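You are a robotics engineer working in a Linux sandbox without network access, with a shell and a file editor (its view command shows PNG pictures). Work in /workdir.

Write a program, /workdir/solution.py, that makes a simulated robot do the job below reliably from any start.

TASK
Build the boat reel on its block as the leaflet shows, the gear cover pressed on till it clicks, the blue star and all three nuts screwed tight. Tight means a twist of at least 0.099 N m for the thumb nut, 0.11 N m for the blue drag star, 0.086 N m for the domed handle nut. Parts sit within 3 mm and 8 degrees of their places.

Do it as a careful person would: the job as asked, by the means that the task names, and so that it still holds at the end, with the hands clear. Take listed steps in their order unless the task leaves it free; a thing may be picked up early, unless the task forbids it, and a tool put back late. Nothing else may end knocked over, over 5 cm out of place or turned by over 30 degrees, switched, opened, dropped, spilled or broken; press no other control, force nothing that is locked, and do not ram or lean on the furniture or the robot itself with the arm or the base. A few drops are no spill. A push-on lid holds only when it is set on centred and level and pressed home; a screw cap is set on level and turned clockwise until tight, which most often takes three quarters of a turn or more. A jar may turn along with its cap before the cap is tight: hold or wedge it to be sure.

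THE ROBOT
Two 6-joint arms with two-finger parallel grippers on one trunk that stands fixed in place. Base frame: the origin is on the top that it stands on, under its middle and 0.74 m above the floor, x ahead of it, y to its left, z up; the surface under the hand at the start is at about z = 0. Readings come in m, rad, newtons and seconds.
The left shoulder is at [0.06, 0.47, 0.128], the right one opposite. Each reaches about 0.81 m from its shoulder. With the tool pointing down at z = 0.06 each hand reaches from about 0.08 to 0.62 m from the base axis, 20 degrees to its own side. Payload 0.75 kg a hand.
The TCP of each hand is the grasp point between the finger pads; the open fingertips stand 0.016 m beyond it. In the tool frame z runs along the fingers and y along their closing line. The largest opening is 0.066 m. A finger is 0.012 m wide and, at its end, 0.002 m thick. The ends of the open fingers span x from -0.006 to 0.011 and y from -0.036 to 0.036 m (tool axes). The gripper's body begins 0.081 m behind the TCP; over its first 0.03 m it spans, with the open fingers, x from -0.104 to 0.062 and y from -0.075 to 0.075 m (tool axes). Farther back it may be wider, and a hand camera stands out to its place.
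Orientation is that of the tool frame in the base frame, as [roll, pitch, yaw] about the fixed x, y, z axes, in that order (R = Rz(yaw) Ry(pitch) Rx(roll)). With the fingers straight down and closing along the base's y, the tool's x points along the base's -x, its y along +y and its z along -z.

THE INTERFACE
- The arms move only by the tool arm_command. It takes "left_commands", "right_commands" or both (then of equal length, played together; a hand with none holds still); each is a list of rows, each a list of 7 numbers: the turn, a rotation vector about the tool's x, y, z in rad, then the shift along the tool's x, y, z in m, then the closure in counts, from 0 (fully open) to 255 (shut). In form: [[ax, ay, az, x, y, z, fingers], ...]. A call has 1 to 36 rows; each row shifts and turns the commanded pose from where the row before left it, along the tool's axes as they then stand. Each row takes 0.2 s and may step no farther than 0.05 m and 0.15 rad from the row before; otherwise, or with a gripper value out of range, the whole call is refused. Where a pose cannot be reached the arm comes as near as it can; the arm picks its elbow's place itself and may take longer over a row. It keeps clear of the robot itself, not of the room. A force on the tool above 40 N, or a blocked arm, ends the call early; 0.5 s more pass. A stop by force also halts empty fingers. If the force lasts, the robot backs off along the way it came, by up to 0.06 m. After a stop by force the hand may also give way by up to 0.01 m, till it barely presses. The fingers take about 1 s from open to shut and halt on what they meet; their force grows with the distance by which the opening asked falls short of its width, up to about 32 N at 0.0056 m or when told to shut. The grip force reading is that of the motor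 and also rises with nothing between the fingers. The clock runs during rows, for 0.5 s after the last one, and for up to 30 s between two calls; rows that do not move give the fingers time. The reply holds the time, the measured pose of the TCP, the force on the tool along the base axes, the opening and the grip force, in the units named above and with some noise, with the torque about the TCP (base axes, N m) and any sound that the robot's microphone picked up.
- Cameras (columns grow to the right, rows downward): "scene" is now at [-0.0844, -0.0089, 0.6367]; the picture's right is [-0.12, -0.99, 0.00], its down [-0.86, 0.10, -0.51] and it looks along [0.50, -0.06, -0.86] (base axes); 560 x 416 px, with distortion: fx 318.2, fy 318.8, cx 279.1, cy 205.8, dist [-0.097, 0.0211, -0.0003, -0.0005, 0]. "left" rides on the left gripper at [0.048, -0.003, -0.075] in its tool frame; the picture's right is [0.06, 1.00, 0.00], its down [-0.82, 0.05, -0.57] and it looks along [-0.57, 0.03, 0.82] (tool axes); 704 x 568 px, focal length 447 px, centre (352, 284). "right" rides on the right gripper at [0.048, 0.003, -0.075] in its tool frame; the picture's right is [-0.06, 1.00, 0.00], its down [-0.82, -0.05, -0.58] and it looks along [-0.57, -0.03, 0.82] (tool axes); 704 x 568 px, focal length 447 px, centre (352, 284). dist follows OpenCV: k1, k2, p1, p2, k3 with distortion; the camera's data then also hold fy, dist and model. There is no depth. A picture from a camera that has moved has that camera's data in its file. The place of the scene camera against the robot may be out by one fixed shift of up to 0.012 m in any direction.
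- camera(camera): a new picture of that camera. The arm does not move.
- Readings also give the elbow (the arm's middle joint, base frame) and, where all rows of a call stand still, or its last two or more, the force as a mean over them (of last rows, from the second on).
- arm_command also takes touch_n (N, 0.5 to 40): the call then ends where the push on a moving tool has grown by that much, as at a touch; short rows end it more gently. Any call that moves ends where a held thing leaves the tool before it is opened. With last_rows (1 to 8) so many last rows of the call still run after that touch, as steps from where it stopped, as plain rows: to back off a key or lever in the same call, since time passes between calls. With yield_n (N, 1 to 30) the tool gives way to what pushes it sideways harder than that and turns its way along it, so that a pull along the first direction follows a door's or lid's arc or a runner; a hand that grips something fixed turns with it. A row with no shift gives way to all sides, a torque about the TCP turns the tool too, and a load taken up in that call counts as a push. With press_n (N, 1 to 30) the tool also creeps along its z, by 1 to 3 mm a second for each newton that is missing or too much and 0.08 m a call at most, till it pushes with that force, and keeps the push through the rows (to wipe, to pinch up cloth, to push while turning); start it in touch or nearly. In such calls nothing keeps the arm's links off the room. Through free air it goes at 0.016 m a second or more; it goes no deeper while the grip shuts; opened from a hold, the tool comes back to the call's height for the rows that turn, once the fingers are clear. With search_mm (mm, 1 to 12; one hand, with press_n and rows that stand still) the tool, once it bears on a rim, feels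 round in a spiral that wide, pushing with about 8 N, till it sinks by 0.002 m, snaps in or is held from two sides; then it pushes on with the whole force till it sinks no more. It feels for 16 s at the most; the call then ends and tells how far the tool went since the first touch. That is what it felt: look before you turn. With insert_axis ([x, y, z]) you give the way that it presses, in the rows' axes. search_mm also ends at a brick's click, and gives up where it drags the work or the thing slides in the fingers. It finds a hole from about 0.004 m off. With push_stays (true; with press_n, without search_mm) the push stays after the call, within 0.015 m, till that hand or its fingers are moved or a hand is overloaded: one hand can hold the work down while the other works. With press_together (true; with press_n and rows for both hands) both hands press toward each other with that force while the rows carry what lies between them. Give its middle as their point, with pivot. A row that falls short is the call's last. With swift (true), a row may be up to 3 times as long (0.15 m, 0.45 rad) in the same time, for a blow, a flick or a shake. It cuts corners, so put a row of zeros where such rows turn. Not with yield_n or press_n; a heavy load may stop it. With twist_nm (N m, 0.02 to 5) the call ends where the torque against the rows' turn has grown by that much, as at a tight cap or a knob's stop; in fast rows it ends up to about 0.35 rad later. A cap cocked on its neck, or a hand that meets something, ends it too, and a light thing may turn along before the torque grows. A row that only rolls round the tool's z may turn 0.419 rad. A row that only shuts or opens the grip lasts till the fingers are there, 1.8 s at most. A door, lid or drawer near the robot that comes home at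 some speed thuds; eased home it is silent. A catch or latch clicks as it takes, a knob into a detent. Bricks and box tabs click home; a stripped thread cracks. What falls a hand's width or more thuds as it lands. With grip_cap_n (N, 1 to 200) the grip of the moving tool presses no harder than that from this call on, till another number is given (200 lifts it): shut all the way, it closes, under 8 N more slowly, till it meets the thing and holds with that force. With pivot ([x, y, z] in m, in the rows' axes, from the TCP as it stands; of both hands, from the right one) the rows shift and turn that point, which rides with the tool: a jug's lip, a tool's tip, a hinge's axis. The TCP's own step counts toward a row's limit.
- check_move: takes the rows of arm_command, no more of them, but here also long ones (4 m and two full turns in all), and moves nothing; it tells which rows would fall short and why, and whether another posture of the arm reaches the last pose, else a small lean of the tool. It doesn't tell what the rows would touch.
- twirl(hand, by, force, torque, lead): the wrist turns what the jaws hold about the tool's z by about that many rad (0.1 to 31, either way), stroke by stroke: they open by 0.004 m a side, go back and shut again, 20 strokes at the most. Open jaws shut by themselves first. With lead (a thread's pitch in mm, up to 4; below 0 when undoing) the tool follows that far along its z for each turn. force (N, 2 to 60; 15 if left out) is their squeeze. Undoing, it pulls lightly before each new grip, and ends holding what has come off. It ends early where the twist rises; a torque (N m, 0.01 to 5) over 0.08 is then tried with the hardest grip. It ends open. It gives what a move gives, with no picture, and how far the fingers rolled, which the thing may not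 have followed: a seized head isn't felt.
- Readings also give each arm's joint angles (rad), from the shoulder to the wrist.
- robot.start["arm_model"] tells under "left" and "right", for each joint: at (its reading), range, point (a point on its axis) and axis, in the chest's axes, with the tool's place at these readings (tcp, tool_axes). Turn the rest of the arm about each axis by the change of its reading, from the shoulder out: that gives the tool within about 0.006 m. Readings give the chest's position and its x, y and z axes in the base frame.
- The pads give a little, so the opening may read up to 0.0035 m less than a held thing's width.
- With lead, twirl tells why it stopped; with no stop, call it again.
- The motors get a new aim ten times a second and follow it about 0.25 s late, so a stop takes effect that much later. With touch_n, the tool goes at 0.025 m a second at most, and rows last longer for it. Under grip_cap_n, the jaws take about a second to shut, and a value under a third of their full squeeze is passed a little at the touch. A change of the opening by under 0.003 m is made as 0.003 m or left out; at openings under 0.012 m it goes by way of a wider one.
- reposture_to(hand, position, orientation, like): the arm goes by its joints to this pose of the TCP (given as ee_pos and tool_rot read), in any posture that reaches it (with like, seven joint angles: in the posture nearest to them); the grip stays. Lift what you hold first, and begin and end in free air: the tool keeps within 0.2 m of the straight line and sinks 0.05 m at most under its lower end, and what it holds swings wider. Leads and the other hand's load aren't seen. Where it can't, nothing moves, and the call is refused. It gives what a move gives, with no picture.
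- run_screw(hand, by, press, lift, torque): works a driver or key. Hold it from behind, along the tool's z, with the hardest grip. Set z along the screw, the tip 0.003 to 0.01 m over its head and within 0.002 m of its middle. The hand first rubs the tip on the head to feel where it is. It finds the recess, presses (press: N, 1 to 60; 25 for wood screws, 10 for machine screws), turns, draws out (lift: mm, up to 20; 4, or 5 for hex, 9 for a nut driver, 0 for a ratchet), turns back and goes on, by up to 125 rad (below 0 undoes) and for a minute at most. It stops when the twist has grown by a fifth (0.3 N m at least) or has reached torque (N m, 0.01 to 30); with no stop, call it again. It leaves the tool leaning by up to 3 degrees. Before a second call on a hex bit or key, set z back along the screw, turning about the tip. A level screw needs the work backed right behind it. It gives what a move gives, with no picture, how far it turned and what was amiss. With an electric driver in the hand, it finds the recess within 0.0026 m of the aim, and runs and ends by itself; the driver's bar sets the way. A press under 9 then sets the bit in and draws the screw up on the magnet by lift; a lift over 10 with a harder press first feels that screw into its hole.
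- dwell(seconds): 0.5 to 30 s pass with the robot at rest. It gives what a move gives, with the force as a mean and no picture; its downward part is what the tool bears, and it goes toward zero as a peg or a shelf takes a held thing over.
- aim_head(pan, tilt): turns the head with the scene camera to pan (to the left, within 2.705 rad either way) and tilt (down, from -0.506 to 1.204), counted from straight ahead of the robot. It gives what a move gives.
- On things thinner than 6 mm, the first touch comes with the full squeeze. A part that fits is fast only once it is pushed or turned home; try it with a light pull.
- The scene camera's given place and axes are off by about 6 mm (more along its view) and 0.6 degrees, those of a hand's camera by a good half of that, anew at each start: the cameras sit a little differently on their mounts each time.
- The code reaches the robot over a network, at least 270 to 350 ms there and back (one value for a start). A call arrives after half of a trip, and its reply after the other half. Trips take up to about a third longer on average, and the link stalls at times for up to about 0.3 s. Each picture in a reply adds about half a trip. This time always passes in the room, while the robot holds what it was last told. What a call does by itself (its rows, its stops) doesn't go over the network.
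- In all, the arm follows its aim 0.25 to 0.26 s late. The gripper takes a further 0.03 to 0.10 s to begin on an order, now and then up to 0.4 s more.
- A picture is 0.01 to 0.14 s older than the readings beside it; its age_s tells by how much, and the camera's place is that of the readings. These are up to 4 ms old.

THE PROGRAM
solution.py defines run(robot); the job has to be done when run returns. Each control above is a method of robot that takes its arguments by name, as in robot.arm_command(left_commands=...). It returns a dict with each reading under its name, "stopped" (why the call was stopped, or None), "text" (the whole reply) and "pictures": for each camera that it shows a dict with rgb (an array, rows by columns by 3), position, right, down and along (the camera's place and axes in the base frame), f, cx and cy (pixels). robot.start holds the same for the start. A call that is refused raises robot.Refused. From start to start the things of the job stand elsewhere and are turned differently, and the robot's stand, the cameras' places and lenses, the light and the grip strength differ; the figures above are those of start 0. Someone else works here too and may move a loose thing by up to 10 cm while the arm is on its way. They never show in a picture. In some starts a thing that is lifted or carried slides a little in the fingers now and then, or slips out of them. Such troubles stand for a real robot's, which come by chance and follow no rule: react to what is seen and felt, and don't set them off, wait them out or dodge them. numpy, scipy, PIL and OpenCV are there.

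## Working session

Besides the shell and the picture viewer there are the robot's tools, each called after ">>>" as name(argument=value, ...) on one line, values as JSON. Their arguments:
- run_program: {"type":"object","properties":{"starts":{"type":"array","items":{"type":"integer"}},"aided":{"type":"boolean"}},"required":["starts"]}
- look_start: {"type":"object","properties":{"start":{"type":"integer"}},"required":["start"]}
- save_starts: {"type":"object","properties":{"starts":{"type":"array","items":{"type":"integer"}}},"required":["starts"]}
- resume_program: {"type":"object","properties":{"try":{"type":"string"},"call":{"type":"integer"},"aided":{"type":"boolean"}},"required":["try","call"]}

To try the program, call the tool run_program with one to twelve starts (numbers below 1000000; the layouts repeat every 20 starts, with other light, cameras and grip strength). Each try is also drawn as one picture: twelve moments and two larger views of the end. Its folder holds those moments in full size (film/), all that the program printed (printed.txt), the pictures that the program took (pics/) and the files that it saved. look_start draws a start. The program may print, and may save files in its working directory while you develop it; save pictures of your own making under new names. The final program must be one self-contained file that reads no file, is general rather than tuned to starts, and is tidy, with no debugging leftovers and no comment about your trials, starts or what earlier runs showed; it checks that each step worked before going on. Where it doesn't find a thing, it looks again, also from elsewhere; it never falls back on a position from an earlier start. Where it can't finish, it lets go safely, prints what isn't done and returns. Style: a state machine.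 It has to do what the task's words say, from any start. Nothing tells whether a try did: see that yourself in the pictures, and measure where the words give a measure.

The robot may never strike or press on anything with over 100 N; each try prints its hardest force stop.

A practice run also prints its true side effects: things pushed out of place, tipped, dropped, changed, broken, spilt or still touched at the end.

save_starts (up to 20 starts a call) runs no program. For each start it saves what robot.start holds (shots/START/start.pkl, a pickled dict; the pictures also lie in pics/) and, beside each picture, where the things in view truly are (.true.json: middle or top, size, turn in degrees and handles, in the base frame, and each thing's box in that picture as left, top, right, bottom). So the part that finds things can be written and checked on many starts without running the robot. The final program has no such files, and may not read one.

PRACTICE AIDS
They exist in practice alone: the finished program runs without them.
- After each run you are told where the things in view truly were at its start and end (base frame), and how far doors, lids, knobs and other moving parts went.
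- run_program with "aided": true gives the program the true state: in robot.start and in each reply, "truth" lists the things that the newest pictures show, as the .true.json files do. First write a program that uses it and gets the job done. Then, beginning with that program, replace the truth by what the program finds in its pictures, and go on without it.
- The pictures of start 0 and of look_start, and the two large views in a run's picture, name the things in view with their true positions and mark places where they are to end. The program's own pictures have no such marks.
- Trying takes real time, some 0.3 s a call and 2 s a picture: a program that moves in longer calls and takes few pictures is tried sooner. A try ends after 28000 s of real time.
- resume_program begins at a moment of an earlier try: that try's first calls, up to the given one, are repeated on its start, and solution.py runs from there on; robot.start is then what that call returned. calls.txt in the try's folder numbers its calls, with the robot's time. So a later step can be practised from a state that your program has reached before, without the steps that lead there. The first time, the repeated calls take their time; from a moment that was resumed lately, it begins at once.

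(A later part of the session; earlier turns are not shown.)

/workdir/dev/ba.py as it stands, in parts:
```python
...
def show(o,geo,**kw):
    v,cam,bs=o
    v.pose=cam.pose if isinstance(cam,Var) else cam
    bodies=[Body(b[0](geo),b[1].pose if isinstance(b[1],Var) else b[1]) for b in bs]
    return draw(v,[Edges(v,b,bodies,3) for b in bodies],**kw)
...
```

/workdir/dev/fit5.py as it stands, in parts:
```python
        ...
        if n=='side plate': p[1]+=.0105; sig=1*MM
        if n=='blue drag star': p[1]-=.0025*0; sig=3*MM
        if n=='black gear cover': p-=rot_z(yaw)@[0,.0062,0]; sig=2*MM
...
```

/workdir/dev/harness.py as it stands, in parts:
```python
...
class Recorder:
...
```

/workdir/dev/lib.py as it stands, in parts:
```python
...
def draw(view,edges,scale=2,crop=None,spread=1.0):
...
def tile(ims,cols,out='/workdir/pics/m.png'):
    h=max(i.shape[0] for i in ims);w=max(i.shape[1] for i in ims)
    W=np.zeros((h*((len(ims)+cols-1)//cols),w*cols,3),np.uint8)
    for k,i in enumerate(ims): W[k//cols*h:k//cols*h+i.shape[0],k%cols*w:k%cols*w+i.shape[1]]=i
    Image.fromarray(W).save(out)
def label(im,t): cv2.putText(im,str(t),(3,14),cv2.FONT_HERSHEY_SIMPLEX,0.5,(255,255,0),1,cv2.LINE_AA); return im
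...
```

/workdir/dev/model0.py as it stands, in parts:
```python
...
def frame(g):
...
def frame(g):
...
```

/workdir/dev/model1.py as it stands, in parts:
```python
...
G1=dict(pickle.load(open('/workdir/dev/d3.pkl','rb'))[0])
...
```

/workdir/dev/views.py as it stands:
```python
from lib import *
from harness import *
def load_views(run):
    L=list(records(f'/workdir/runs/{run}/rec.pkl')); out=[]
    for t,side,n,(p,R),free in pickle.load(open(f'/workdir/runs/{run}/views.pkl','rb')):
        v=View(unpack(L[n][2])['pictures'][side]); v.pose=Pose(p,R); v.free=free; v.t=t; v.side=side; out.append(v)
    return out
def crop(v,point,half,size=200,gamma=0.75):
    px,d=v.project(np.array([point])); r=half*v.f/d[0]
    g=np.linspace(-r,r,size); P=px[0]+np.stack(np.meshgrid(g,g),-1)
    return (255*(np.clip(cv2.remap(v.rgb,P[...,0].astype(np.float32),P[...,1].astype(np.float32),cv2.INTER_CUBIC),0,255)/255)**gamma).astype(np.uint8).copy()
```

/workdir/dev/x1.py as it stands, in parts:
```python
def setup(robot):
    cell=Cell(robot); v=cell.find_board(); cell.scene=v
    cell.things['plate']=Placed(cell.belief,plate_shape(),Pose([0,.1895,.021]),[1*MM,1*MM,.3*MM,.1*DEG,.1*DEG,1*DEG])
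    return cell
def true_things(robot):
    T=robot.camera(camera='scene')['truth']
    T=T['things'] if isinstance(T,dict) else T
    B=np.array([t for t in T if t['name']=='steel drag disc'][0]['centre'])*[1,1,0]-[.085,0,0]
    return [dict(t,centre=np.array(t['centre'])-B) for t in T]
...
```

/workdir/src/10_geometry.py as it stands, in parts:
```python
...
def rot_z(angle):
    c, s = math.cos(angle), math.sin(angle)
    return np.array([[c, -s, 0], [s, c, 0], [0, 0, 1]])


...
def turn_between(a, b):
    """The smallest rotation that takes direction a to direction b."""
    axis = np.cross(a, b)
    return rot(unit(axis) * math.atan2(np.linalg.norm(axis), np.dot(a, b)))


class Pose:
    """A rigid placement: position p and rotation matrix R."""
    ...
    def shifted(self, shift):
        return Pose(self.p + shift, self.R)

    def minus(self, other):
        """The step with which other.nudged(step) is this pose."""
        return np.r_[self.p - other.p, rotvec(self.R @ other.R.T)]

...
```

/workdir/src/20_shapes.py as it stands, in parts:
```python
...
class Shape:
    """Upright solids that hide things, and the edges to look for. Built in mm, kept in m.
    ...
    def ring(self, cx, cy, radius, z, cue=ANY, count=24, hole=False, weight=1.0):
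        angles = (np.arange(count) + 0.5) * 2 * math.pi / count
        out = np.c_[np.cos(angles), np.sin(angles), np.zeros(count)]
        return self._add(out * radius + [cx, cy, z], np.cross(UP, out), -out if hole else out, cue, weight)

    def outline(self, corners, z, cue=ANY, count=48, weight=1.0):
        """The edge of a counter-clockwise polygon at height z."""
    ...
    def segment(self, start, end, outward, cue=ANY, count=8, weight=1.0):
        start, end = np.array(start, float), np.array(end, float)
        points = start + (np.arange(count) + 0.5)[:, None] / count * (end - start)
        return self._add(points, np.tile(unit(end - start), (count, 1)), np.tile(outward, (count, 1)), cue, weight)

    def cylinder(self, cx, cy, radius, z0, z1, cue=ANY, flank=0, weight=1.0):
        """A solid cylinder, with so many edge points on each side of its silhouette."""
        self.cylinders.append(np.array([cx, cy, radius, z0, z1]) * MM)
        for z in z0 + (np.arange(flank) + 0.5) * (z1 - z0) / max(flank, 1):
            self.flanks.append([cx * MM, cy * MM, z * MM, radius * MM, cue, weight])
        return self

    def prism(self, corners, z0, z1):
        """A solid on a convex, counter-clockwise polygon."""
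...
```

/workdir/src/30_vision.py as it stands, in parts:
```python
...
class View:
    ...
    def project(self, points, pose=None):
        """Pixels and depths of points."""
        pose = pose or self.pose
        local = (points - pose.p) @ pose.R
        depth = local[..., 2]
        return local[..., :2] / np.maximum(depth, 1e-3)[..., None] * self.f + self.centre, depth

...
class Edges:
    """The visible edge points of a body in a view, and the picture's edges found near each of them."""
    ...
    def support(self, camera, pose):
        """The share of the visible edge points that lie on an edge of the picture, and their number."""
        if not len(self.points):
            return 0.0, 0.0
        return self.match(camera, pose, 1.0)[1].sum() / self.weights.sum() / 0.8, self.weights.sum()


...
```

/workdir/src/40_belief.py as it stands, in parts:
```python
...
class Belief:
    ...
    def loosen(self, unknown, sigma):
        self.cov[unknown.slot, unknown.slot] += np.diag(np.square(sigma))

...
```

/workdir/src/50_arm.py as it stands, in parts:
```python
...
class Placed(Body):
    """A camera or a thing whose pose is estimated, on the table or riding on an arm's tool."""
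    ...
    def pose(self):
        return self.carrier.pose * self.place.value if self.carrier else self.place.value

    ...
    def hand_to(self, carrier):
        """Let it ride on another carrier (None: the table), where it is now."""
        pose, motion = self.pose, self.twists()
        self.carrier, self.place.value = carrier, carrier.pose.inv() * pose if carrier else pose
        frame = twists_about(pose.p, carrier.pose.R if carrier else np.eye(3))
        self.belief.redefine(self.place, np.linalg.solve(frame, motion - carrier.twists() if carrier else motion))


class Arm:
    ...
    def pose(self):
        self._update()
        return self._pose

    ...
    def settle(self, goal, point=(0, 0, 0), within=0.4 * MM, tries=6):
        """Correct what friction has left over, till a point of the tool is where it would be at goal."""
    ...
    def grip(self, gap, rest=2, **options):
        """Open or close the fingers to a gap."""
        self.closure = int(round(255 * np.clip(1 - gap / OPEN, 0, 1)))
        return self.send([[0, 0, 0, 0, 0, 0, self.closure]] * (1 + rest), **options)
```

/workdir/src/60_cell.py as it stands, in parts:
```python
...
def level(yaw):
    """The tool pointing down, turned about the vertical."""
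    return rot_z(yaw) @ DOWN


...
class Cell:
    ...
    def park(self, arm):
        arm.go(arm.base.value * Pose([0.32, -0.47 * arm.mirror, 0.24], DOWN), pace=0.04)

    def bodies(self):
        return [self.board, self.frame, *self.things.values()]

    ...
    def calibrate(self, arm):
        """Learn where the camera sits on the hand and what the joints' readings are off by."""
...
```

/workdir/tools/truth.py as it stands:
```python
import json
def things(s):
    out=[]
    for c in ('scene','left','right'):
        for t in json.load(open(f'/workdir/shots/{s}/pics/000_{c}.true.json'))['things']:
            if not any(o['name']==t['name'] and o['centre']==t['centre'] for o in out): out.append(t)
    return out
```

View /workdir/start0/pics/000_scene.png

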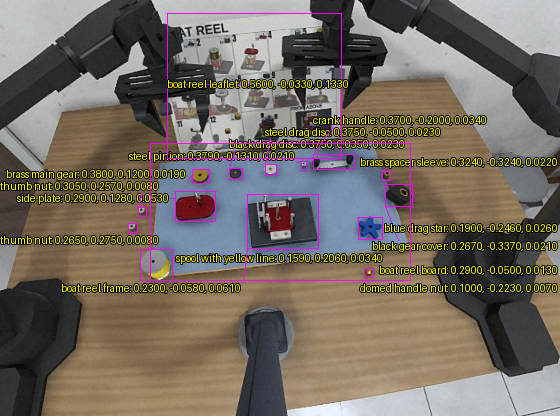

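```bash
cd /workdir; cat dev/track.py dev/model0.py | head -130; python - <<'E'
import sys; sys.path.insert(0,'tools')
from truth import things
for t in things(5): print(t)
E
```

```text
from views import *
def track(run):
    """Runs the filter over a recorded run that begins with find_board and calibrate; gives all hand views."""
    R=Replay(f'/workdir/runs/{run}/rec.pkl'); cell=Cell(R); cell.find_board()
    cell.things['plate']=Placed(cell.belief,plate_shape(),Pose([0,.1895,.021]),[1*MM,1*MM,.3*MM,.1*DEG,.1*DEG,1*DEG])
    out=[]; seen={'left':0,'right':0}
    while R.n+1<len(R.L):
        name,kw,r=R.L[R.n+1]
        if name=='camera' and kw['camera']!='scene':
            arm=cell.arms[kw['camera']]; v=arm.picture(); seen[arm.side]+=1
            if seen[arm.side]==1: v.free[:]=True; cell.belief.absorb(v,arm.camera,[arm.fingers],widest=18); continue
            if seen[arm.side]==2: cell.belief.lock_on(v,arm.camera,cell.bodies())
            cell.belief.absorb(v,arm.camera,cell.bodies()); v.q=arm.q; v.side=arm.side; v.n=R.n; v.run=run; v.gap=arm.gap; v.mount=arm.camera.place.value; v.play=arm.play; out.append(v)
        else:
            R.n+=1
            for h,a in cell.arms.items():
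                if h+'_commands' in kw or kw.get('hand')==h: a.take_in(r)
    return out,cell
from ba import *
FG=dict(w=5.04,t=1.56,ox=19.9,oy=44.7,ix=35.8,iy=10.0)
def finger(gap):
    def b(_):
        g=FG; s=Shape()
        for k in (1,-1):
            y=gap*500
            A=np.array([g['w']+2.5,k*y,16]);B=np.array([-g['w']+2.5,k*y,16]);C=A+[0,k*g['t'],0]
            s.segment(A+[-1,0,0],B+[1,0,0],[0,-k,0],DARK,8)
            s.segment(A+[0,0.4*k,0],C-[0,0.4*k,0],[1,0,0.3],DARK,2)
            d=np.array([g['ox']/100,k*g['oy']/100,-1]); s.segment(C+d*1,C+d*28,[1,k,0],DARK,16)
            d=np.array([-g['ix']/100,k*g['iy']/100,-1]); s.segment(B+d*1,B+d*45,[-1,-k,0],DARK,20)
        return s
    return b
def mask_fingers(v,mount,gap):
    m=np.zeros((v.height,v.width),np.uint8)
    for k in (1,-1):
        y=gap*500
        P=np.array([[7.5,y,16],[7.5,y+1.6,16],[16.5,y+21.7,-29],[16.5,y+120,-29],[-25,y+120,-50],[-26.1,y+6.6,-50],[-2.5,y,16]])*[1,k,1]*MM
        cv2.fillPoly(m,[np.round(v.project(P,mount)[0]).astype(np.int32)],1)
    v.free=cv2.dilate(m,np.ones((9,9),np.uint8))==0
def calib_mount(pics):
    obs=[];cam=None
    for pic,r,h in pics:
        v=View(pic); cam=cam or Var(toolpose(r,h).inv()*v.pose,[.005]*3+[.35*DEG]*3)
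        if r[h+'_finger_gap']>0.01: obs.append((v,cam,[(finger(r[h+'_finger_gap']),Pose())]))
    ba(obs,{},[],[(40,20),(30,10),(15,6),(8,3),(5,1.5),(4,0.8)],verbose=False)
    return cam.pose
def classmap():
    M=np.zeros((400,500),np.uint8)
    def fill(poly,c): cv2.fillPoly(M,[np.round((poly[:,::-1]+[500,400])/2-0.5).astype(np.int32)],c)
    fill(box(-230,165,-360,360),1); fill(box(-150,150,-275,275),2); fill(box(-112,-8,-78,62),3)
    fill(box(-105,-15,-28,45),0); fill(box(-86,-34,-26,24),4); fill(box(-27,27,137,219),4)
    return M
CM=classmap()
def coarse(v,sig,seed=0):
    rng=np.random.default_rng(seed)
    px=np.stack(np.meshgrid(np.arange(4,v.width,9),np.arange(4,v.height,9)),-1).reshape(-1,2)
    px=px[v.free[px[:,1],px[:,0]]]
    c=colour_cues(cv2.blur(v.rgb,(5,5))[px[:,1],px[:,0]])
    blue=np.clip((c[:,BLUE]+0.03)/0.1,-1,1); red=np.clip((c[:,RED]-0.2)/0.08,-1,1)
    ref=np.median(c[c[:,BLUE]>0.05,LIGHT]); dark=np.clip((ref-c[:,LIGHT]-0.13)/0.05,-1,1)
    wood=np.minimum(-blue,-red); board=np.minimum(blue,-dark); block=np.minimum(dark,-red)
    S=np.c_[np.zeros(len(px))+0.5,wood,board,block*1.5-0.5,red*2-1]
    rays=np.c_[(px-v.centre)/v.f,np.ones(len(px))]
    mean=np.zeros(6);C=np.diag(np.square(sig))
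    for it in range(14):
        X=rng.multivariate_normal(mean,C,200)
        R=Rotation.from_rotvec(X[:,3:]).as_matrix()@v.pose.R; p=v.pose.p+X[:,:3]
        d=rays@R.transpose(0,2,1); t=(0.02-p[:,None,2])/np.minimum(d[...,2],-0.05)
        ij=((p[:,None,:2]+d[...,:2]*t[...,None])*500+[200,250]).astype(int)
        cl=CM[np.clip(ij[...,0],0,399),np.clip(ij[...,1],0,499)]
        sc=S[np.arange(len(px)),cl].sum(1)-2*((X/sig)**2).sum(1)
        top=X[np.argsort(-sc)[:30]]; C=0.4*C+0.6*((top-mean).T@(top-mean))/30; mean=top.mean(0)
    return v.pose.nudged(mean)
GEO=dict(bx=149.5,by=274.5,kx=52,ky0=-78,ky1=62,kz=26,rx=28.5,rr=10,rz=34,cx0=27,cx1=45,cy=21,cz=35,hx=37,hy=11,hr=3.6,hz=38,
 px=22,py=22,qx=22,qy=22,pr=3.6,qr=3.3,pz=85,sr=2.5,sz=102,nr=2.5,nz=107,wr=5.5,wz=35,
 ly0=-56,ly1=29,lx=28.5,lr=8,lz=6,lh=3.2,ln=2.9,dy=-24,dr=4,dz=53,er=2.5,ez=64,gr=17.5,gh=4.4,sdr=15,sdh=4.5)
def rounded(h,r): return np.vstack([arc(sx*(h-r),sy*(h-r),r,a,a+90,7) for sx,sy,a in((1,1,0),(-1,1,90),(-1,-1,180),(1,-1,270))])
def board(g): return Shape().outline(box(-g['bx'],g['bx'],-g['by'],g['by']),14,BLUE,200)
def frame(g):
    s=Shape(); k=box(-g['kx'],g['kx'],g['ky0'],g['ky1'])
    s.prism(k,14,g['kz']).outline(k,g['kz'],DARK,120)
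    r=rounded(g['rx'],g['rr']); s.prism(r,g['kz'],g['rz']).outline(r,g['rz'],RED,64)
    for sx in (1,-1):
        c=box(*sorted([sx*g['cx0'],sx*g['cx1']]),-g['cy'],g['cy']); s.prism(c,g['kz'],g['cz']).outline(c,g['cz'],LIGHT,40)
        for sy in(1,-1): s.ring(sx*g['hx'],sy*g['hy'],g['hr'],g['hz'],count=12)
        s.cylinder(sx*g['px'],g['py'],g['pr'],g['rz'],g['pz'],flank=8).ring(sx*g['px'],g['py'],g['pr'],g['pz'],count=16)
        s.cylinder(sx*g['qx'],-g['qy'],g['qr'],g['rz'],g['pz'],flank=8).ring(sx*g['qx'],-g['qy'],g['qr'],g['pz'],count=16)
        s.cylinder(sx*g['px'],g['py'],g['sr'],g['pz'],g['sz'],flank=5).ring(sx*g['px'],g['py'],g['sr']-0.4,g['sz'],count=12)
    s.cylinder(0,0,g['nr'],g['rz'],g['nz']-1,flank=10).ring(0,0,g['nr'],g['nz']-1,count=12).ring(0,0,g['wr'],g['wz'],ANY,16)
    return s
def plate_outline(g):
    x,r=g['lx'],g['lr']
    return np.vstack([arc(x-r,g['ly1']-r,r,0,90,7),arc(r-x,g['ly1']-r,r,90,180,7),arc(0,g['ly0']+x,x,180,360,21)])
def plate(g):
    s=Shape(); o=plate_outline(g); s.prism(o,0,g['lz']).outline(o,g['lz'],RED,80)
    for sx in(1,-1): s.ring(sx*g['px'],g['py'],g['lh'],g['lz'],RED,12,hole=True)
    s.ring(0,0,g['ln'],g['lz'],RED,12,hole=True)
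    s.cylinder(0,g['dy'],g['dr'],g['lz'],g['dz'],flank=10).cylinder(0,g['dy'],g['er'],g['dz'],g['ez']-1,flank=3).ring(0,g['dy'],g['er'],g['ez']-1,count=12).ring(0,g['dy'],g['dr'],g['dz'],count=12)
    return s
def gear(g): return Shape().cylinder(0,0,g['gr'],0,9).ring(0,0,g['gr'],9,BRASS,32).ring(0,0,g['gh'],9,BRASS,12,hole=True)
def disc(g): return Shape().cylinder(0,0,g['sdr'],0,4).ring(0,0,g['sdr'],4,ANY,32).ring(0,0,g['sdh'],4,ANY,12,hole=True)
GEO.update(bx=148,by=273,kz=28,kb=0,rx=28.5,ry0=-34.5,ry1=32.5,rr0=15,rr1=12,rz=40,cx1=44,cy=21,cz=38,hz=41.5,hr=3.4,px=22,py=23.3,qx=19,qy=26.5,pr=4.2,qr=3.5,pz=85,sz=102,nz=107,wr=5,wz=41,
  ly0=-54,ly1=32.5,lx=28.5,lr0=25,lr1=12,lz=7,dr=4,er=2.5,dz=52,lh=3.4,ln=3,f1=27,f2=30.5,fx=21,fz=70,f3=36.5,f4=38.5,fw=31,fy=70,gr=17.5)
def rounded(x,y0,y1,r0,r1): return np.vstack([arc(x-r1,y1-r1,r1,0,90,7),arc(r1-x,y1-r1,r1,90,180,7),arc(r0-x,y0+r0,r0,180,270,9),arc(x-r0,y0+r0,r0,270,360,9)])
def frame(g):
    s=Shape(); k=box(-g['kx'],g['kx'],g['ky0'],g['ky1']); e=g['kb']
    s.prism(k,14,g['kz']).outline(k,g['kz'],DARK,120).outline(box(-g['kx']-e,g['kx']+e,g['ky0']-e,g['ky1']+e),14.5,DARK,80,0.5)
    r=rounded(g['rx'],g['ry0'],g['ry1'],g['rr0'],g['rr1']); s.prism(r,g['kz'],g['rz']).outline(r,g['rz'],RED,64)
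    b=box(-g['fx'],g['fx'],g['f1'],g['f2']); s.prism(b,g['fz']-14,g['fz']).outline(b,g['fz'],ANY,24)
    b=box(-g['fw'],g['fw'],g['f3'],g['f4']); s.prism(b,g['fy']-14,g['fy']).outline(b,g['fy'],ANY,32)
    for sx in (1,-1):
        c=box(*sorted([sx*28,sx*g['cx1']]),-g['cy'],g['cy']); s.prism(c,g['kz'],g['cz']).outline(c,g['cz'],LIGHT,40)
        for sy in(1,-1): s.ring(sx*g['hx'],sy*g['hy'],g['hr'],g['hz'],count=12)
        s.cylinder(sx*g['px'],g['py'],g['pr'],g['rz'],g['pz'],flank=8).ring(sx*g['px'],g['py'],g['pr'],g['pz'],count=16)
        s.cylinder(sx*g['qx'],-g['qy'],g['qr'],g['rz'],g['pz'],flank=8).ring(sx*g['qx'],-g['qy'],g['qr'],g['pz'],count=16)
        s.cylinder(sx*g['px'],g['py'],g['sr'],g['pz'],g['sz'],flank=5).ring(sx*g['px'],g['py'],g['sr']-0.4,g['sz'],count=12)
    s.cylinder(0,0,g['nr'],g['rz'],g['nz']-1,flank=10).ring(0,0,g['nr'],g['nz']-1,count=12).ring(0,0,g['wr'],g['wz'],ANY,16)
    return s
def plate_outline(g): return rounded(g['lx'],g['ly0'],g['ly1'],g['lr0'],g['lr1'])
{'name': 'spool with yellow line', 'centre': [0.234, 0.262, 0.02], 'size': [0.049, 0.049, 0.04], 'yaw': 136.0, 'tilt': 0, 'foot_top_z': [0.0, 0.04], 'box': [207, 198, 226, 219]}
{'name': 'side plate', 'centre': [0.29, 0.128, 0.053], 'size': [0.086, 0.057, 0.064], 'yaw': -90.0, 'tilt': 0, 'foot_top_z': [0.021, 0.085], 'box': [249, 189, 279, 210]}
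{'name': 'steel pinion', 'centre': [0.412, -0.086, 0.021], 'size': [0.013, 0.013, 0.013], 'yaw': -72.0, 'tilt': 0, 'foot_top_z': [0.014, 0.027]}
{'name': 'brass main gear', 'centre': [0.38, 0.12, 0.019], 'size': [0.036, 0.036, 0.009], 'yaw': -90.0, 'tilt': 0, 'foot_top_z': [0.014, 0.023], 'box': [268, 174, 280, 185]}
{'name': 'black drag disc', 'centre': [0.375, 0.035, 0.023], 'size': [0.03, 0.03, 0.004], 'yaw': -90.0, 'tilt': 0, 'foot_top_z': [0.021, 0.025], 'box': [295, 180, 305, 188]}
{'name': 'steel drag disc', 'centre': [0.375, -0.05, 0.023], 'size': [0.03, 0.03, 0.004], 'yaw': -90.0, 'tilt': 0, 'foot_top_z': [0.021, 0.025], 'box': [321, 185, 331, 193]}
{'name': 'brass spacer sleeve', 'centre': [0.272, -0.231, 0.022], 'size': [0.014, 0.014, 0.016], 'yaw': -118.0, 'tilt': 0, 'foot_top_z': [0.014, 0.03], 'box': [381, 225, 387, 231]}
{'name': 'crank handle', 'centre': [0.37, -0.2, 0.034], 'size': [0.098, 0.017, 0.026], 'yaw': -90.0, 'tilt': 0, 'foot_top_z': [0.021, 0.048], 'box': [358, 189, 392, 203]}
{'name': 'thumb nut', 'centre': [0.3, 0.215, 0.022], 'size': [0.016, 0.016, 0.015], 'yaw': 178.0, 'tilt': 0, 'foot_top_z': [0.014, 0.029], 'box': [235, 190, 241, 197]}
{'name': 'thumb nut', 'centre': [0.426, 0.076, 0.022], 'size': [0.016, 0.016, 0.015], 'yaw': -134.0, 'tilt': 0, 'foot_top_z': [0.014, 0.029], 'box': [287, 166, 292, 173]}
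{'name': 'black gear cover', 'centre': [0.096, -0.22, 0.011], 'size': [0.06, 0.047, 0.022], 'yaw': -29.0, 'tilt': 0, 'foot_top_z': [0.0, 0.022], 'box': [369, 276, 390, 300]}
{'name': 'blue drag star', 'centre': [0.19, -0.246, 0.026], 'size': [0.049, 0.051, 0.009], 'yaw': -90.0, 'tilt': 0, 'foot_top_z': [0.021, 0.03], 'box': [381, 246, 400, 265]}
{'name': 'domed handle nut', 'centre': [0.428, -0.219, 0.021], 'size': [0.016, 0.016, 0.014], 'yaw': 153.0, 'tilt': 0, 'foot_top_z': [0.014, 0.028], 'box': [375, 182, 382, 189]}
{'name': 'boat reel frame', 'centre': [0.23, -0.058, 0.061], 'size': [0.14, 0.104, 0.093], 'yaw': -90.0, 'tilt': 0, 'foot_top_z': [0.014, 0.107], 'box': [296, 206, 350, 252]}
{'name': 'boat reel board', 'centre': [0.29, -0.05, 0.013], 'size': [0.55, 0.3, 0.025], 'yaw': -90.0, 'tilt': 0, 'foot_top_z': [0.0, 0.025], 'box': [219, 162, 418, 282]}
{'name': 'boat reel leaflet', 'centre': [0.561, -0.103, 0.133], 'size': [0.42, 0.193, 0.265], 'yaw': -91.0, 'tilt': 0, 'foot_top_z': [0.0, 0.265], 'box': [283, 66, 434, 186]}
```

```bash
cd /workdir; python - <<'E'
import re
s=open('dev/fit5.py').read()
s=s.replace("if n=='blue drag star': p[1]-=.0025*0; sig=3*MM","if n=='blue drag star': p[1]+=.0025; sig=1.5*MM; yaw=-math.pi/2")
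s=s[:s.index("ims=[]")]
s+='''
free=[k for k in G1 if k.split('_')[0] in ('gear','bd','sd','sp','pin','nut','sl','dom','cov','st','cr')]
ba(obs,G1,[],[(10,4),(6,2.5),(4,1.5)])
ba(obs,G1,free,[(6,2.5),(5,1.8),(4,1.2),(3,.8)],gsig=1.0)
free2=[k for k in G1 if k not in free and k not in('px','py','kb')]
print(free2)
pickle.dump((G1,{k:(v.pose.p,v.pose.R) for k,v in parts.items()},[(o[1].pose.p,o[1].pose.R) for o in obs]),open('dev/d6.pkl','wb'))
for k,v in parts.items(): print(k,(v.pose.p*1e3).round(2),(v.pose.minus(v.prior)[:3]*1e3).round(2),round(v.pose.yaw/DEG,1))
ims=[]
for key,half in (((5,'blue drag star'),35),((5,'black gear cover'),45),((5,'crank handle'),55),((5,'spool with yellow line'),45),((5,'thumb nut'),18),((5,'steel pinion'),18),((5,'brass spacer sleeve'),18),((5,'domed handle nut'),18)):
    var=[v for k,v in parts.items() if k[:2]==key][0]
    os_=sorted([o for o in obs if o[0].run=='013_start5'],key=lambda o:np.linalg.norm(o[0].project(var.pose.p)[0]-[352,120])+2000*np.linalg.norm(o[0].pose.p-var.pose.p))
    o=os_[0]; px,d=o[0].project(var.pose.p+[0,0,.008]); r=int(half*MM*o[0].f/d); x,y=np.clip(px.astype(int),r,[704-r,568-r])
    ims.append(show(o,G1,scale=400/(2*r),crop=(x-r,y-r,x+r,y+r)))
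tile(ims,4)
'''
open('dev/fit5.py','w').write(s)
E
time python dev/fit5.py
```

```text
013_start5 56
013_start19 61
010_start3 22
010_start2 22
reach 10 spread 4 rms 1.50 found 0.78
reach 6 spread 2.5 rms 1.00 found 0.74
reach 4 spread 1.5 rms 0.70 found 0.69
reach 6 spread 2.5 rms 0.85 found 0.75
reach 5 spread 1.8 rms 0.67 found 0.73
reach 4 spread 1.2 rms 0.53 found 0.69
reach 3 spread 0.8 rms 0.45 found 0.65
gear_r=18.79(0.02) gear_h=4.25(0.02) gear_z=8.76(0.11) bd_r=15.28(0.01) bd_h=4.30(1.00) bd_z=1.83(0.06) sd_r=14.81(0.01) sd_h=4.25(0.02) sd_z=3.97(0.10) sp_r=24.92(0.03) sp_z=38.73(0.11) sp_c=2.86(0.04) sp_h=2.60(1.00) sp_l=23.25(0.04) sp_f=2.70(0.15) pin_r=6.26(0.02) pin_h=2.66(0.02) pin_z=13.20(0.10) nut_r=7.79(0.01) nut_h=2.99(0.02) nut_z=15.08(0.08) nut_c=5.68(0.07) nut_k=4.02(0.09) sl_r=6.80(0.01) sl_h=4.25(0.02) sl_z=15.72(0.05) dom_r=7.80(0.01) dom_k=9.59(0.06) cov_r=23.47(0.03) cov_s=12.35(0.11) cov_d=24.73(0.16) cov_z=21.55(0.07) cov_b=10.41(0.03) cov_h=7.76(0.04) cov_bz=22.30(0.08) st_r=25.99(0.02) st_w=4.52(0.02) st_i=11.12(0.99) st_v=5.86(0.10) st_h=4.24(0.03) st_z=8.88(0.04) cr_z=4.04(0.11) cr_w=8.86(0.02) cr_e=6.27(0.04) cr_h=2.75(0.02) cr_k=40.99(0.03) cr_kr=8.19(0.02) cr_kz=26.85(0.11)
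['bx', 'by', 'kx', 'ky0', 'ky1', 'kz', 'rx', 'rz', 'cx1', 'cy', 'cz', 'hx', 'hy', 'hr', 'hz', 'qx', 'qy', 'pr', 'qr', 'pz', 'sr', 'sz', 'nr', 'nz', 'wr', 'wz', 'ly0', 'ly1', 'lx', 'lz', 'lh', 'ln', 'dy', 'dr', 'dz', 'er', 'ez', 'ry0', 'ry1', 'rr0', 'rr1', 'lr0', 'lr1', 'f1', 'f2', 'fx', 'fz', 'f3', 'f4', 'fw', 'fy']
(5, 'spool with yellow line', -0.056) [-55.76 311.97   0.76] [ 0.24 -0.03  0.76] -134.0
(5, 'side plate', 0.0) [  0.18 189.71  20.8 ] [ 0.18  1.21 -0.2 ] -0.1
(5, 'steel pinion', 0.122) [121.98 -35.56  13.95] [-0.02  0.44 -0.05] 18.0
(5, 'brass main gear', 0.09) [ 89.96 170.21  14.03] [-0.04  0.21  0.03] -0.0
(5, 'black drag disc', 0.085) [84.99 85.34 21.89] [-0.01  0.34  0.89] -0.0
(5, 'steel drag disc', 0.085) [84.99  0.48 21.  ] [-0.01  0.48  0.  ] 0.0
(5, 'brass spacer sleeve', -0.018) [ -18.04 -180.36   14.31] [-0.04  0.64  0.31] -28.0
(5, 'crank handle', 0.08) [  79.92 -149.4    20.99] [-0.08  0.6  -0.01] -0.0
(5, 'thumb nut', 0.01) [ 10.16 264.87  13.96] [ 0.16 -0.13 -0.04] -92.0
(5, 'thumb nut', 0.136) [136.   126.29  14.04] [-0.    0.29  0.04] -44.0
(5, 'black gear cover', -0.189) [-187.93 -172.21    0.17] [0.65 0.8  0.17] 60.8
(5, 'blue drag star', -0.1) [-100.02 -194.29   21.06] [-0.02 -0.79  0.06] -90.1
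(5, 'domed handle nut', 0.138) [ 137.75 -168.44   14.38] [-0.25  0.56  0.38] -117.0
(19, 'side plate', 0.0) [  0.06 189.55  20.72] [ 0.06  1.05 -0.28] -0.0
(19, 'steel pinion', 0.08) [ 79.76 -59.47  14.01] [-0.24  0.53  0.01] -176.0
(19, 'brass main gear', 0.09) [ 89.99 170.16  13.89] [-0.01  0.16 -0.11] -0.0
(19, 'black drag disc', 0.085) [84.96 85.27 21.81] [-0.04  0.27  0.81] -0.0
(19, 'steel drag disc', 0.085) [84.84  0.37 20.93] [-0.16  0.37 -0.07] 0.0
(19, 'brass spacer sleeve', -0.146) [-145.95  -64.1    14.19] [0.05 0.9  0.19] 90.0
(19, 'crank handle', 0.08) [  79.69 -149.27   20.96] [-0.31  0.73 -0.04] -0.1
(19, 'thumb nut', -0.026) [-25.85 303.75  -0.05] [ 0.15 -0.25 -0.05] -146.0
(19, 'blue drag star', -0.1) [-100.06 -194.13   20.98] [-0.06 -0.63 -0.02] -90.0
(19, 'domed handle nut', -0.056) [ -56.08 -139.11   14.24] [-0.08  0.89  0.24] -68.0
(3, 'spool with yellow line', -0.099) [-98.76 334.44   0.25] [0.24 0.44 0.25] 178.0
(3, 'side plate', 0.0) [  0.17 189.91  20.76] [ 0.17  1.41 -0.24] -0.1
(3, 'steel pinion', 0.06) [59.96 49.54 14.  ] [-0.04  0.54  0.  ] 148.0
(3, 'brass main gear', 0.09) [ 89.97 170.1   13.97] [-0.03  0.1  -0.03] 0.0
(3, 'black drag disc', 0.085) [84.98 85.36 21.6 ] [-0.02  0.36  0.6 ] -0.0
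(3, 'steel drag disc', 0.085) [84.92  0.52 21.02] [-0.08  0.52  0.02] 0.0
(3, 'brass spacer sleeve', -0.071) [-70.88  85.62  14.22] [0.12 0.62 0.22] -151.0
(3, 'crank handle', 0.08) [  79.77 -149.21   21.04] [-0.23  0.79  0.04] -0.0
(3, 'thumb nut', -0.168) [-167.98 -121.08   -0.04] [ 0.02  0.92 -0.04] -30.0
(3, 'blue drag star', -0.1) [-100.12 -194.13   20.92] [-0.12 -0.63 -0.08] -90.0
(3, 'domed handle nut', -0.147) [-146.98  -77.19   14.1 ] [0.02 0.81 0.1 ] -87.0
(2, 'side plate', 0.0) [  0.18 189.87  20.82] [ 0.18  1.37 -0.18] -0.2
(2, 'steel pinion', 0.066) [ 65.81 -68.33  14.04] [-0.19  0.67  0.04] -58.0
(2, 'brass main gear', 0.09) [ 89.99 170.13  14.09] [-0.01  0.13  0.09] -0.0
(2, 'black drag disc', 0.085) [85.01 85.34 21.63] [0.01 0.34 0.63] -0.0
(2, 'steel drag disc', 0.085) [84.9   0.48 21.05] [-0.1   0.48  0.05] 0.0
(2, 'brass spacer sleeve', 0.013) [  12.72 -261.68   13.86] [-0.28  0.32 -0.14] -51.0
(2, 'crank handle', 0.08) [  79.78 -149.21   21.04] [-0.22  0.79  0.04] 0.0
(2, 'thumb nut', -0.056) [-55.64 273.96  13.94] [ 0.36 -0.04 -0.06] -89.0
(2, 'thumb nut', 0.133) [132.81 152.2   14.02] [-0.19  0.2   0.02] 50.0
(2, 'black gear cover', -0.083) [ -83.38 -302.57   -0.07] [-0.52  0.42 -0.07] -109.8
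(2, 'blue drag star', -0.1) [-100.11 -194.15   20.9 ] [-0.11 -0.65 -0.1 ] -90.0
(2, 'domed handle nut', -0.168) [-168.31 -195.68    0.  ] [-0.31  0.32  0.  ] 135.0
real	1m22.022s
user	1m45.517s
sys	0m2.832s
```

View /workdir/pics/m.png

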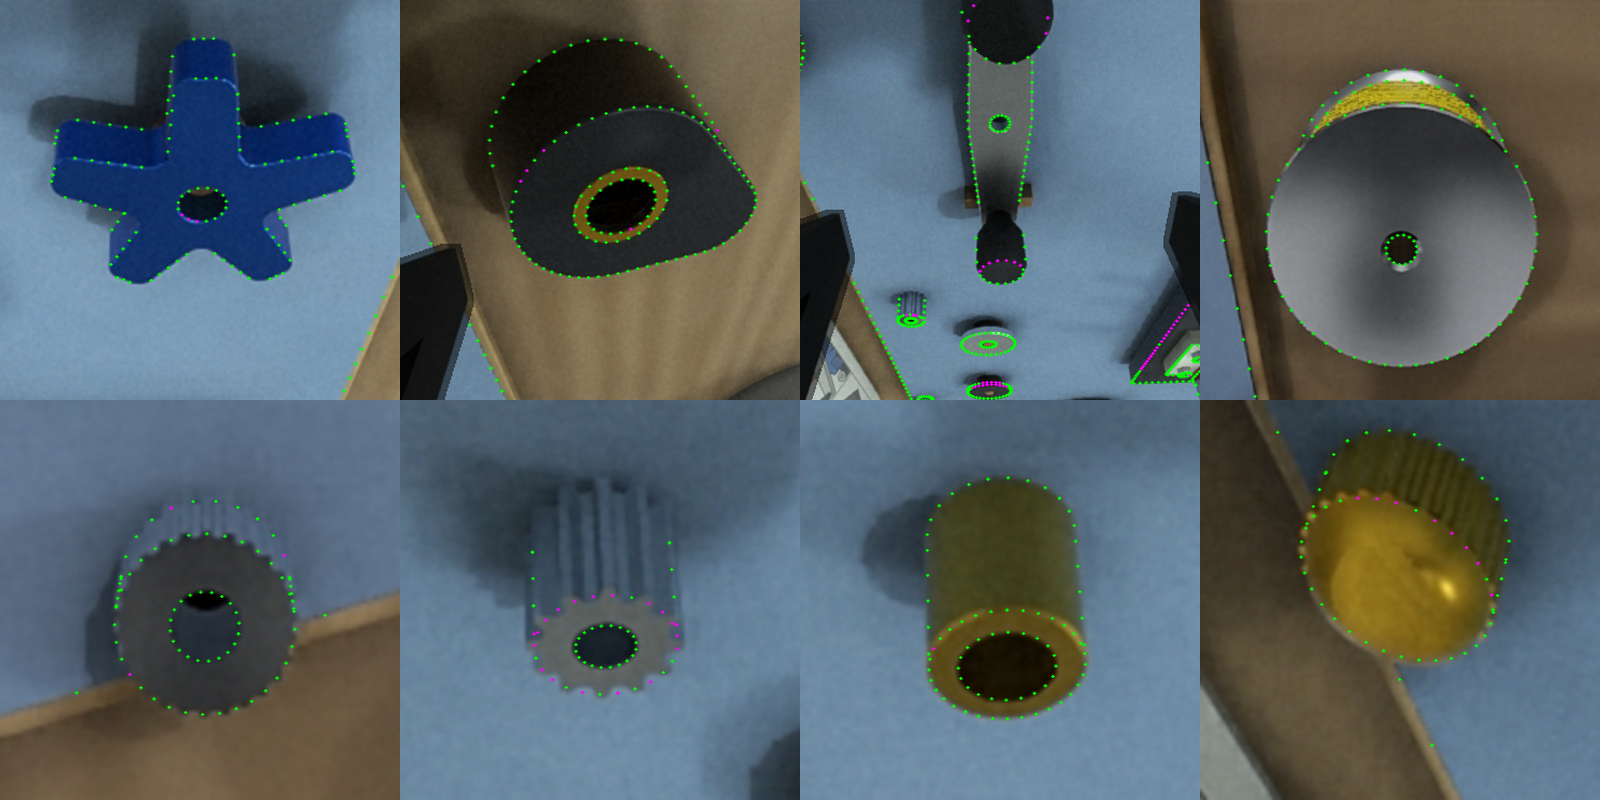

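```bash
cd /workdir; cat >> src/35_parts.py <<'E'


def spool_shape():
    shape = Shape().cylinder(0, 0, 24.7, 0, 2.5).cylinder(0, 0, 23.1, 2.5, 37, BRASS, 8).cylinder(0, 0, 24.7, 37, 39.5)
    shape.ring(0, 0, 24.8, 39.4, count=48).ring(0, 0, 2.9, 39.4, count=16, hole=True)
    return shape.ring(0, 0, 23.2, 3.2, BRASS, 40).ring(0, 0, 24.8, 0.8, count=40)


def thumb_nut_shape():
    shape = Shape().cylinder(0, 0, 7.8, 4, 15, flank=5).cylinder(0, 0, 5.7, 0, 4, flank=2)
    shape.ring(0, 0, 7.8, 15, count=32).ring(0, 0, 3, 15, count=20, hole=True)
    return shape.ring(0, 0, 7.8, 4, count=24).ring(0, 0, 3, 0, count=20, hole=True).ring(0, 0, 5.7, 0, count=20)


def pinion_shape():
    shape = Shape().cylinder(0, 0, 6.3, 0, 13, flank=4).ring(0, 0, 6.2, 13, count=24, weight=0.5)
    return shape.ring(0, 0, 2.66, 13.1, count=20, hole=True).ring(0, 0, 2.66, 0, count=20, hole=True).ring(0, 0, 6.2, 0, weight=0.3)


def gear_shape():
    shape = Shape().cylinder(0, 0, 17.6, 0, 9).ring(0, 0, 17.8, 9, BRASS, 48, weight=0.3).ring(0, 0, 17.8, 0, BRASS, 48, weight=0.3)
    return shape.ring(0, 0, 4.25, 9, count=24, hole=True)


def black_disc_shape():
    return Shape().cylinder(0, 0, 15.1, 0.5, 3.5).ring(0, 0, 15.1, 3.5, DARK, 40).ring(0, 0, 15.1, 0.5, DARK, 40)


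def steel_disc_shape():
    return Shape().cylinder(0, 0, 14.8, 0, 4).ring(0, 0, 14.8, 4, count=40).ring(0, 0, 4.25, 4, count=20, hole=True)


def egg(big, small, apart):
    angle = math.degrees(math.asin((big - small) / apart))
    return np.vstack([arc(0, apart, small, angle, 180 - angle, 13), arc(0, 0, big, 180 - angle, 360 + angle, 29)])


def cover_shape():
    edge = egg(23.5, 12.35, 24.7)
    shape = Shape().prism(edge, 0, 21.6).outline(edge, 21.6, count=64).outline(edge, 0.2, count=48)
    return shape.ring(0, 0, 10.4, 22.3, BRASS, 24).ring(0, 0, 7.76, 22.3, BRASS, 20, hole=True)


def sleeve_shape():
    shape = Shape().cylinder(0, 0, 6.8, 0, 16, BRASS, 5)
    for z in (0.1, 15.9):
        shape.ring(0, 0, 6.8, z, count=28).ring(0, 0, 4.25, z, count=20, hole=True)
    return shape


def star_shape():
    shape = Shape().ring(0, 0, 4.24, 8.9, BLUE, 16, hole=True)
    for k in range(5):
        turn = rot_z((72 * k - 90) * DEG)
        lobe = np.array([[11.1, -5.86, 0], [24.5, -4.5, 0], [26, -2.2, 0], [26, 2.2, 0], [24.5, 4.5, 0], [11.1, 5.86, 0]]) @ turn.T
        shape.prism(np.vstack([[0, 0], lobe[:, :2]]), 0, 8.9)
        for z, cue in ((0.2, BLUE), (8.9, ANY)):
            for first, outward, count in ((0, -turn[:, 1], 5), (2, turn[:, 0], 3), (4, turn[:, 1], 5)):
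                shape.segment(lobe[first] + z * UP, lobe[first + 1] + z * UP, outward, cue, count)
    return shape


def crank_shape():
    bar = np.array([[8.86, 0], [6.27, 42], [-6.27, 42], [-8.86, 0], [-6.27, -42], [6.27, -42]])
    shape = Shape().prism(bar, 0, 4).ring(0, 0, 2.75, 4, count=16, hole=True)
    for end in (1, -1):
        shape.cylinder(0, end * 41, 8.1, 14, 24, DARK, 3).cylinder(0, end * 41, 5, 4, 14).ring(0, end * 41, 7, 26.5, DARK, 16)
        for side in (1, -1):
            shape.segment([side * 8.86, 0, 4], [side * 6.8, end * 33.6, 4], [side, 0, 0], count=12)
    return shape


def domed_nut_shape():
    shape = Shape().cylinder(0, 0, 7.8, 0, 9.8, BRASS, 4).cylinder(0, 0, 5, 9.8, 12.8)
    return shape.ring(0, 0, 7.8, 9.8, BRASS, 32).ring(0, 0, 7.8, 0.2, count=24)
E
cat > dev/x2.py <<'E'
exec(open('/workdir/dev/x1.py').read())
SH={'spool with yellow line':('spool',spool_shape),'steel pinion':('pinion',pinion_shape),'brass main gear':('gear',gear_shape),'black drag disc':('black',black_disc_shape),'steel drag disc':('steel',steel_disc_shape),'brass spacer sleeve':('sleeve',sleeve_shape),'crank handle':('crank',crank_shape),'thumb nut':('nut',thumb_nut_shape),'black gear cover':('cover',cover_shape),'blue drag star':('star',star_shape),'domed handle nut':('dome',domed_nut_shape)}
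def seed(cell,T):
    for t in T:
        if t['name'] not in SH: continue
        n,b=SH[t['name']]
        if n in cell.things: n+='2'
        p=t['centre'].copy(); p[2]=t['foot_top_z'][0]; yaw=0
        if n=='cover': yaw=t['yaw']*DEG+math.pi/2; p-=rot_z(yaw)@[0,.0056,0]
        if n=='star': p[1]+=.002
        cell.things[n]=Placed(cell.belief,b(),Pose(p,rot_z(yaw)),[1.2*MM,1.2*MM,.3*MM,.2*DEG,.2*DEG,2*DEG if n in('cover','star','crank') else 0])
def save(cell,name):
    n=cell.robot.n+getattr(cell,'n0',0); cell.saved_n=n
    pickle.dump(cell,open(f'/workdir/ck/{name}.pkl','wb')); print('== checkpoint',name,'call',n,os.getcwd())
def load(robot,name):
    cell=pickle.load(open(f'/workdir/ck/{name}.pkl','rb')); cell.robot=robot; cell.n0=cell.saved_n
    for a in cell.arms.values(): a.robot=robot
    return cell
SHOTS=[]
def look(cell,arm,tag='',focus=None):
    before=arm.pose; pb=focus.place.value if focus else None
    v=cell.look(arm); bs=cell.bodies()
    im=draw(v,[Edges(v,b,bs,3) for b in bs],scale=1); label(im,tag); SHOTS.append(im); Image.fromarray(im).save(f'L{len(SHOTS):03d}.jpg',quality=92)
    print(f'  look {len(SHOTS)} {tag}: arm moved',(arm.pose.minus(before)[:3]*1e3),('part moved %s support %.2f/%d'%(focus.place.value.minus(pb)*([1e3]*3+[1/DEG]*3),*v.support[focus]) if focus else ''))
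    return v
def st(arm,tag,part=None):
    r=arm.reply; s=arm.side
    print(f'  {tag}: t={r["t"]:.0f} tcp',arm.pose.p*1e3,'gap %.1f f %.1f'%(arm.gap*1e3,r[s+'_finger_force']),'F',np.array(r[s+'_ft_force']),r['stopped'] or '',('part %s tilt %.1f yaw %.1f'%(part.pose.p*1e3,part.pose.tilt/DEG,part.pose.yaw/DEG) if part else ''))
def travel(arm,goal,h=0.19):
    h=max(h,goal.p[2]); arm.go(Pose([*arm.pose.p[:2],max(h,arm.pose.p[2])],arm.pose.R),Pose([*goal.p[:2],h],goal.R),goal)
def pick(cell,arm,part,R,tip_z,width,cap=200,off=(0,0,0),spare=0.016):
    G=lambda up=0: Pose(part.pose(off)+UP*(tip_z+up)-R@[0.0025,0,TIP],R)
    arm.grip(min(width+spare,OPEN),0)
    travel(arm,G(0.05)); look(cell,arm,'hover',part)
    arm.go(G(0.022)); look(cell,arm,'near',part)
    arm.go(G()); look(cell,arm,'at',part); print('  settled',arm.settle(G(),(0,0,TIP),0.5*MM,4),(G().p-arm.pose.p)*1e3)
    arm.grip(0,2,grip_cap_n=cap); st(arm,'gripped',part)
    cell.belief.loosen(part.place,[.7*MM]*3+[1.5*DEG]*2+[0]); part.hand_to(arm)
    look(cell,arm,'gripped',part)
    arm.go(arm.pose.shifted(UP*0.03)); cell.belief.loosen(part.place,[.3*MM]*3+[1*DEG]*2+[0]); look(cell,arm,'lifted',part); st(arm,'lifted',part)
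def above(cell,arm,part,seat,gap_z,R=None,h=0.19):
    """Brings the part's origin to seat + gap_z, upright, the tool turned like R."""
    def G(up):
        Rt=arm.pose.R if R is None else R
        Rp=Rt@part.place.value.R; Rt=turn_between(Rp[:,2],UP)@Rt
        return Pose(seat()+UP*up-Rt@part.place.value.p,Rt)
    travel(arm,G(gap_z+0.012),h); look(cell,arm,'over',part)
    arm.go(G(gap_z)); look(cell,arm,'over2',part); print('  settled',arm.settle(G(gap_z),part.place.value.p,0.3*MM,5)); look(cell,arm,'over3',part)
    print('  settled',arm.settle(G(gap_z),part.place.value.p,0.3*MM,5)); st(arm,'above',part)
    return G
def release(cell,arm,part,gap,up=0.04):
    arm.grip(gap,1); part.hand_to(None); cell.belief.loosen(part.place,[.5*MM,.5*MM,2*MM,2*DEG,2*DEG,0]); st(arm,'released',part)
    arm.go(arm.pose.shifted(UP*up)); look(cell,arm,'left',part); st(arm,'left',part)
E
mkdir -p ck; cat > dev/job.py <<'E'
def job(robot):
    cell=setup(robot); seed(cell,true_things(robot))
    for arm in (cell.arms['right'],cell.arms['left']):
        cell.calibrate(arm)
        if arm.side=='right': arm.go(arm.pose.shifted(UP*.1)); cell.park(arm)
    save(cell,'cal')
    arm=cell.arms['left']; part=cell.things['spool']
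    pick(cell,arm,part,level(0),0.022,0.05)
    G=above(cell,arm,part,lambda:cell.frame.pose([0,0,.1066]),0.004,level(-math.pi/2),0.2)
    save(cell,'spool_above')
    for k in range(3):
        arm.edge(np.r_[(G(0).p-arm.pose.p)[:2],-0.006],0,part.place.value.p,free=False); st(arm,'down',part)
    look(cell,arm,'in',part)
    arm.go(G(-0.063),pace=0.008,free=False); st(arm,'down',part); look(cell,arm,'down',part)
    release(cell,arm,part,0.06)
    save(cell,'spool')
E
cat > solution.py <<'E'
import sys; sys.path.insert(0,'/workdir/dev')
import lib, harness
exec(open('/workdir/dev/x2.py').read(),lib.__dict__)
exec(open('/workdir/dev/job.py').read(),lib.__dict__)
def run(robot):
    sys.stdout=open('log.txt','w',buffering=1)
    lib.job(harness.Recorder(robot))
E
```

```text
(no output)
```

>>> run_program(starts=[5], aided=true)

```text
start 5: the program ran to its end; ended at 164 s after 76 calls; force stops 0; side effects: none; picture: runs/014_start5/film.png
truly, at the start (base frame, m): spool with yellow line middle [0.234, 0.262, 0.02], turned 136.0 degrees; side plate middle [0.29, 0.128, 0.053], turned -90.0 degrees; steel pinion middle [0.412, -0.086, 0.021], turned -72.0 degrees; brass main gear middle [0.38, 0.12, 0.019], turned -90.0 degrees; black drag disc middle [0.375, 0.035, 0.023], turned -90.0 degrees; steel drag disc middle [0.375, -0.05, 0.023], turned -90.0 degrees; brass spacer sleeve middle [0.272, -0.231, 0.022], turned -118.0 degrees; crank handle middle [0.37, -0.2, 0.034], turned -90.0 degrees; thumb nut middle [0.3, 0.215, 0.022], turned 178.0 degrees; thumb nut middle [0.426, 0.076, 0.022], turned -134.0 degrees; black gear cover middle [0.096, -0.22, 0.011], turned -29.0 degrees; blue drag star middle [0.19, -0.246, 0.026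], turned -90.0 degrees; domed handle nut middle [0.428, -0.219, 0.021], turned 153.0 degrees; boat reel frame middle [0.23, -0.058, 0.061], turned -90.0 degrees; boat reel board middle [0.29, -0.05, 0.013], turned -90.0 degrees; boat reel leaflet middle [0.561, -0.103, 0.133], turned -91.0 degrees
truly, at the end (base frame, m): spool with yellow line middle [0.23, -0.05, 0.063], turned 45.0 degrees; side plate middle [0.29, 0.128, 0.053], turned -90.0 degrees; brass main gear middle [0.38, 0.12, 0.019], turned -90.0 degrees; black drag disc middle [0.375, 0.035, 0.023], turned -90.0 degrees; steel drag disc middle [0.375, -0.05, 0.023], turned -90.0 degrees; brass spacer sleeve middle [0.272, -0.231, 0.022], turned -118.0 degrees; crank handle middle [0.37, -0.2, 0.034], turned -90.0 degrees; thumb nut middle [0.3, 0.215, 0.022], turned 178.0 degrees; black gear cover middle [0.096, -0.22, 0.011], turned -29.0 degrees; blue drag star middle [0.19, -0.246, 0.026], turned -90.0 degrees; domed handle nut middle [0.428, -0.219, 0.021], turned 153.0 degrees; boat reel frame middle [0.23, -0.058, 0.061], turned -90.0 degrees; boat reel board middle [0.29, -0.05, 0.013], turned -90.0 degrees; boat reel leaflet middle [0.561, -0.103, 0.133], turned -91.0 degrees
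```

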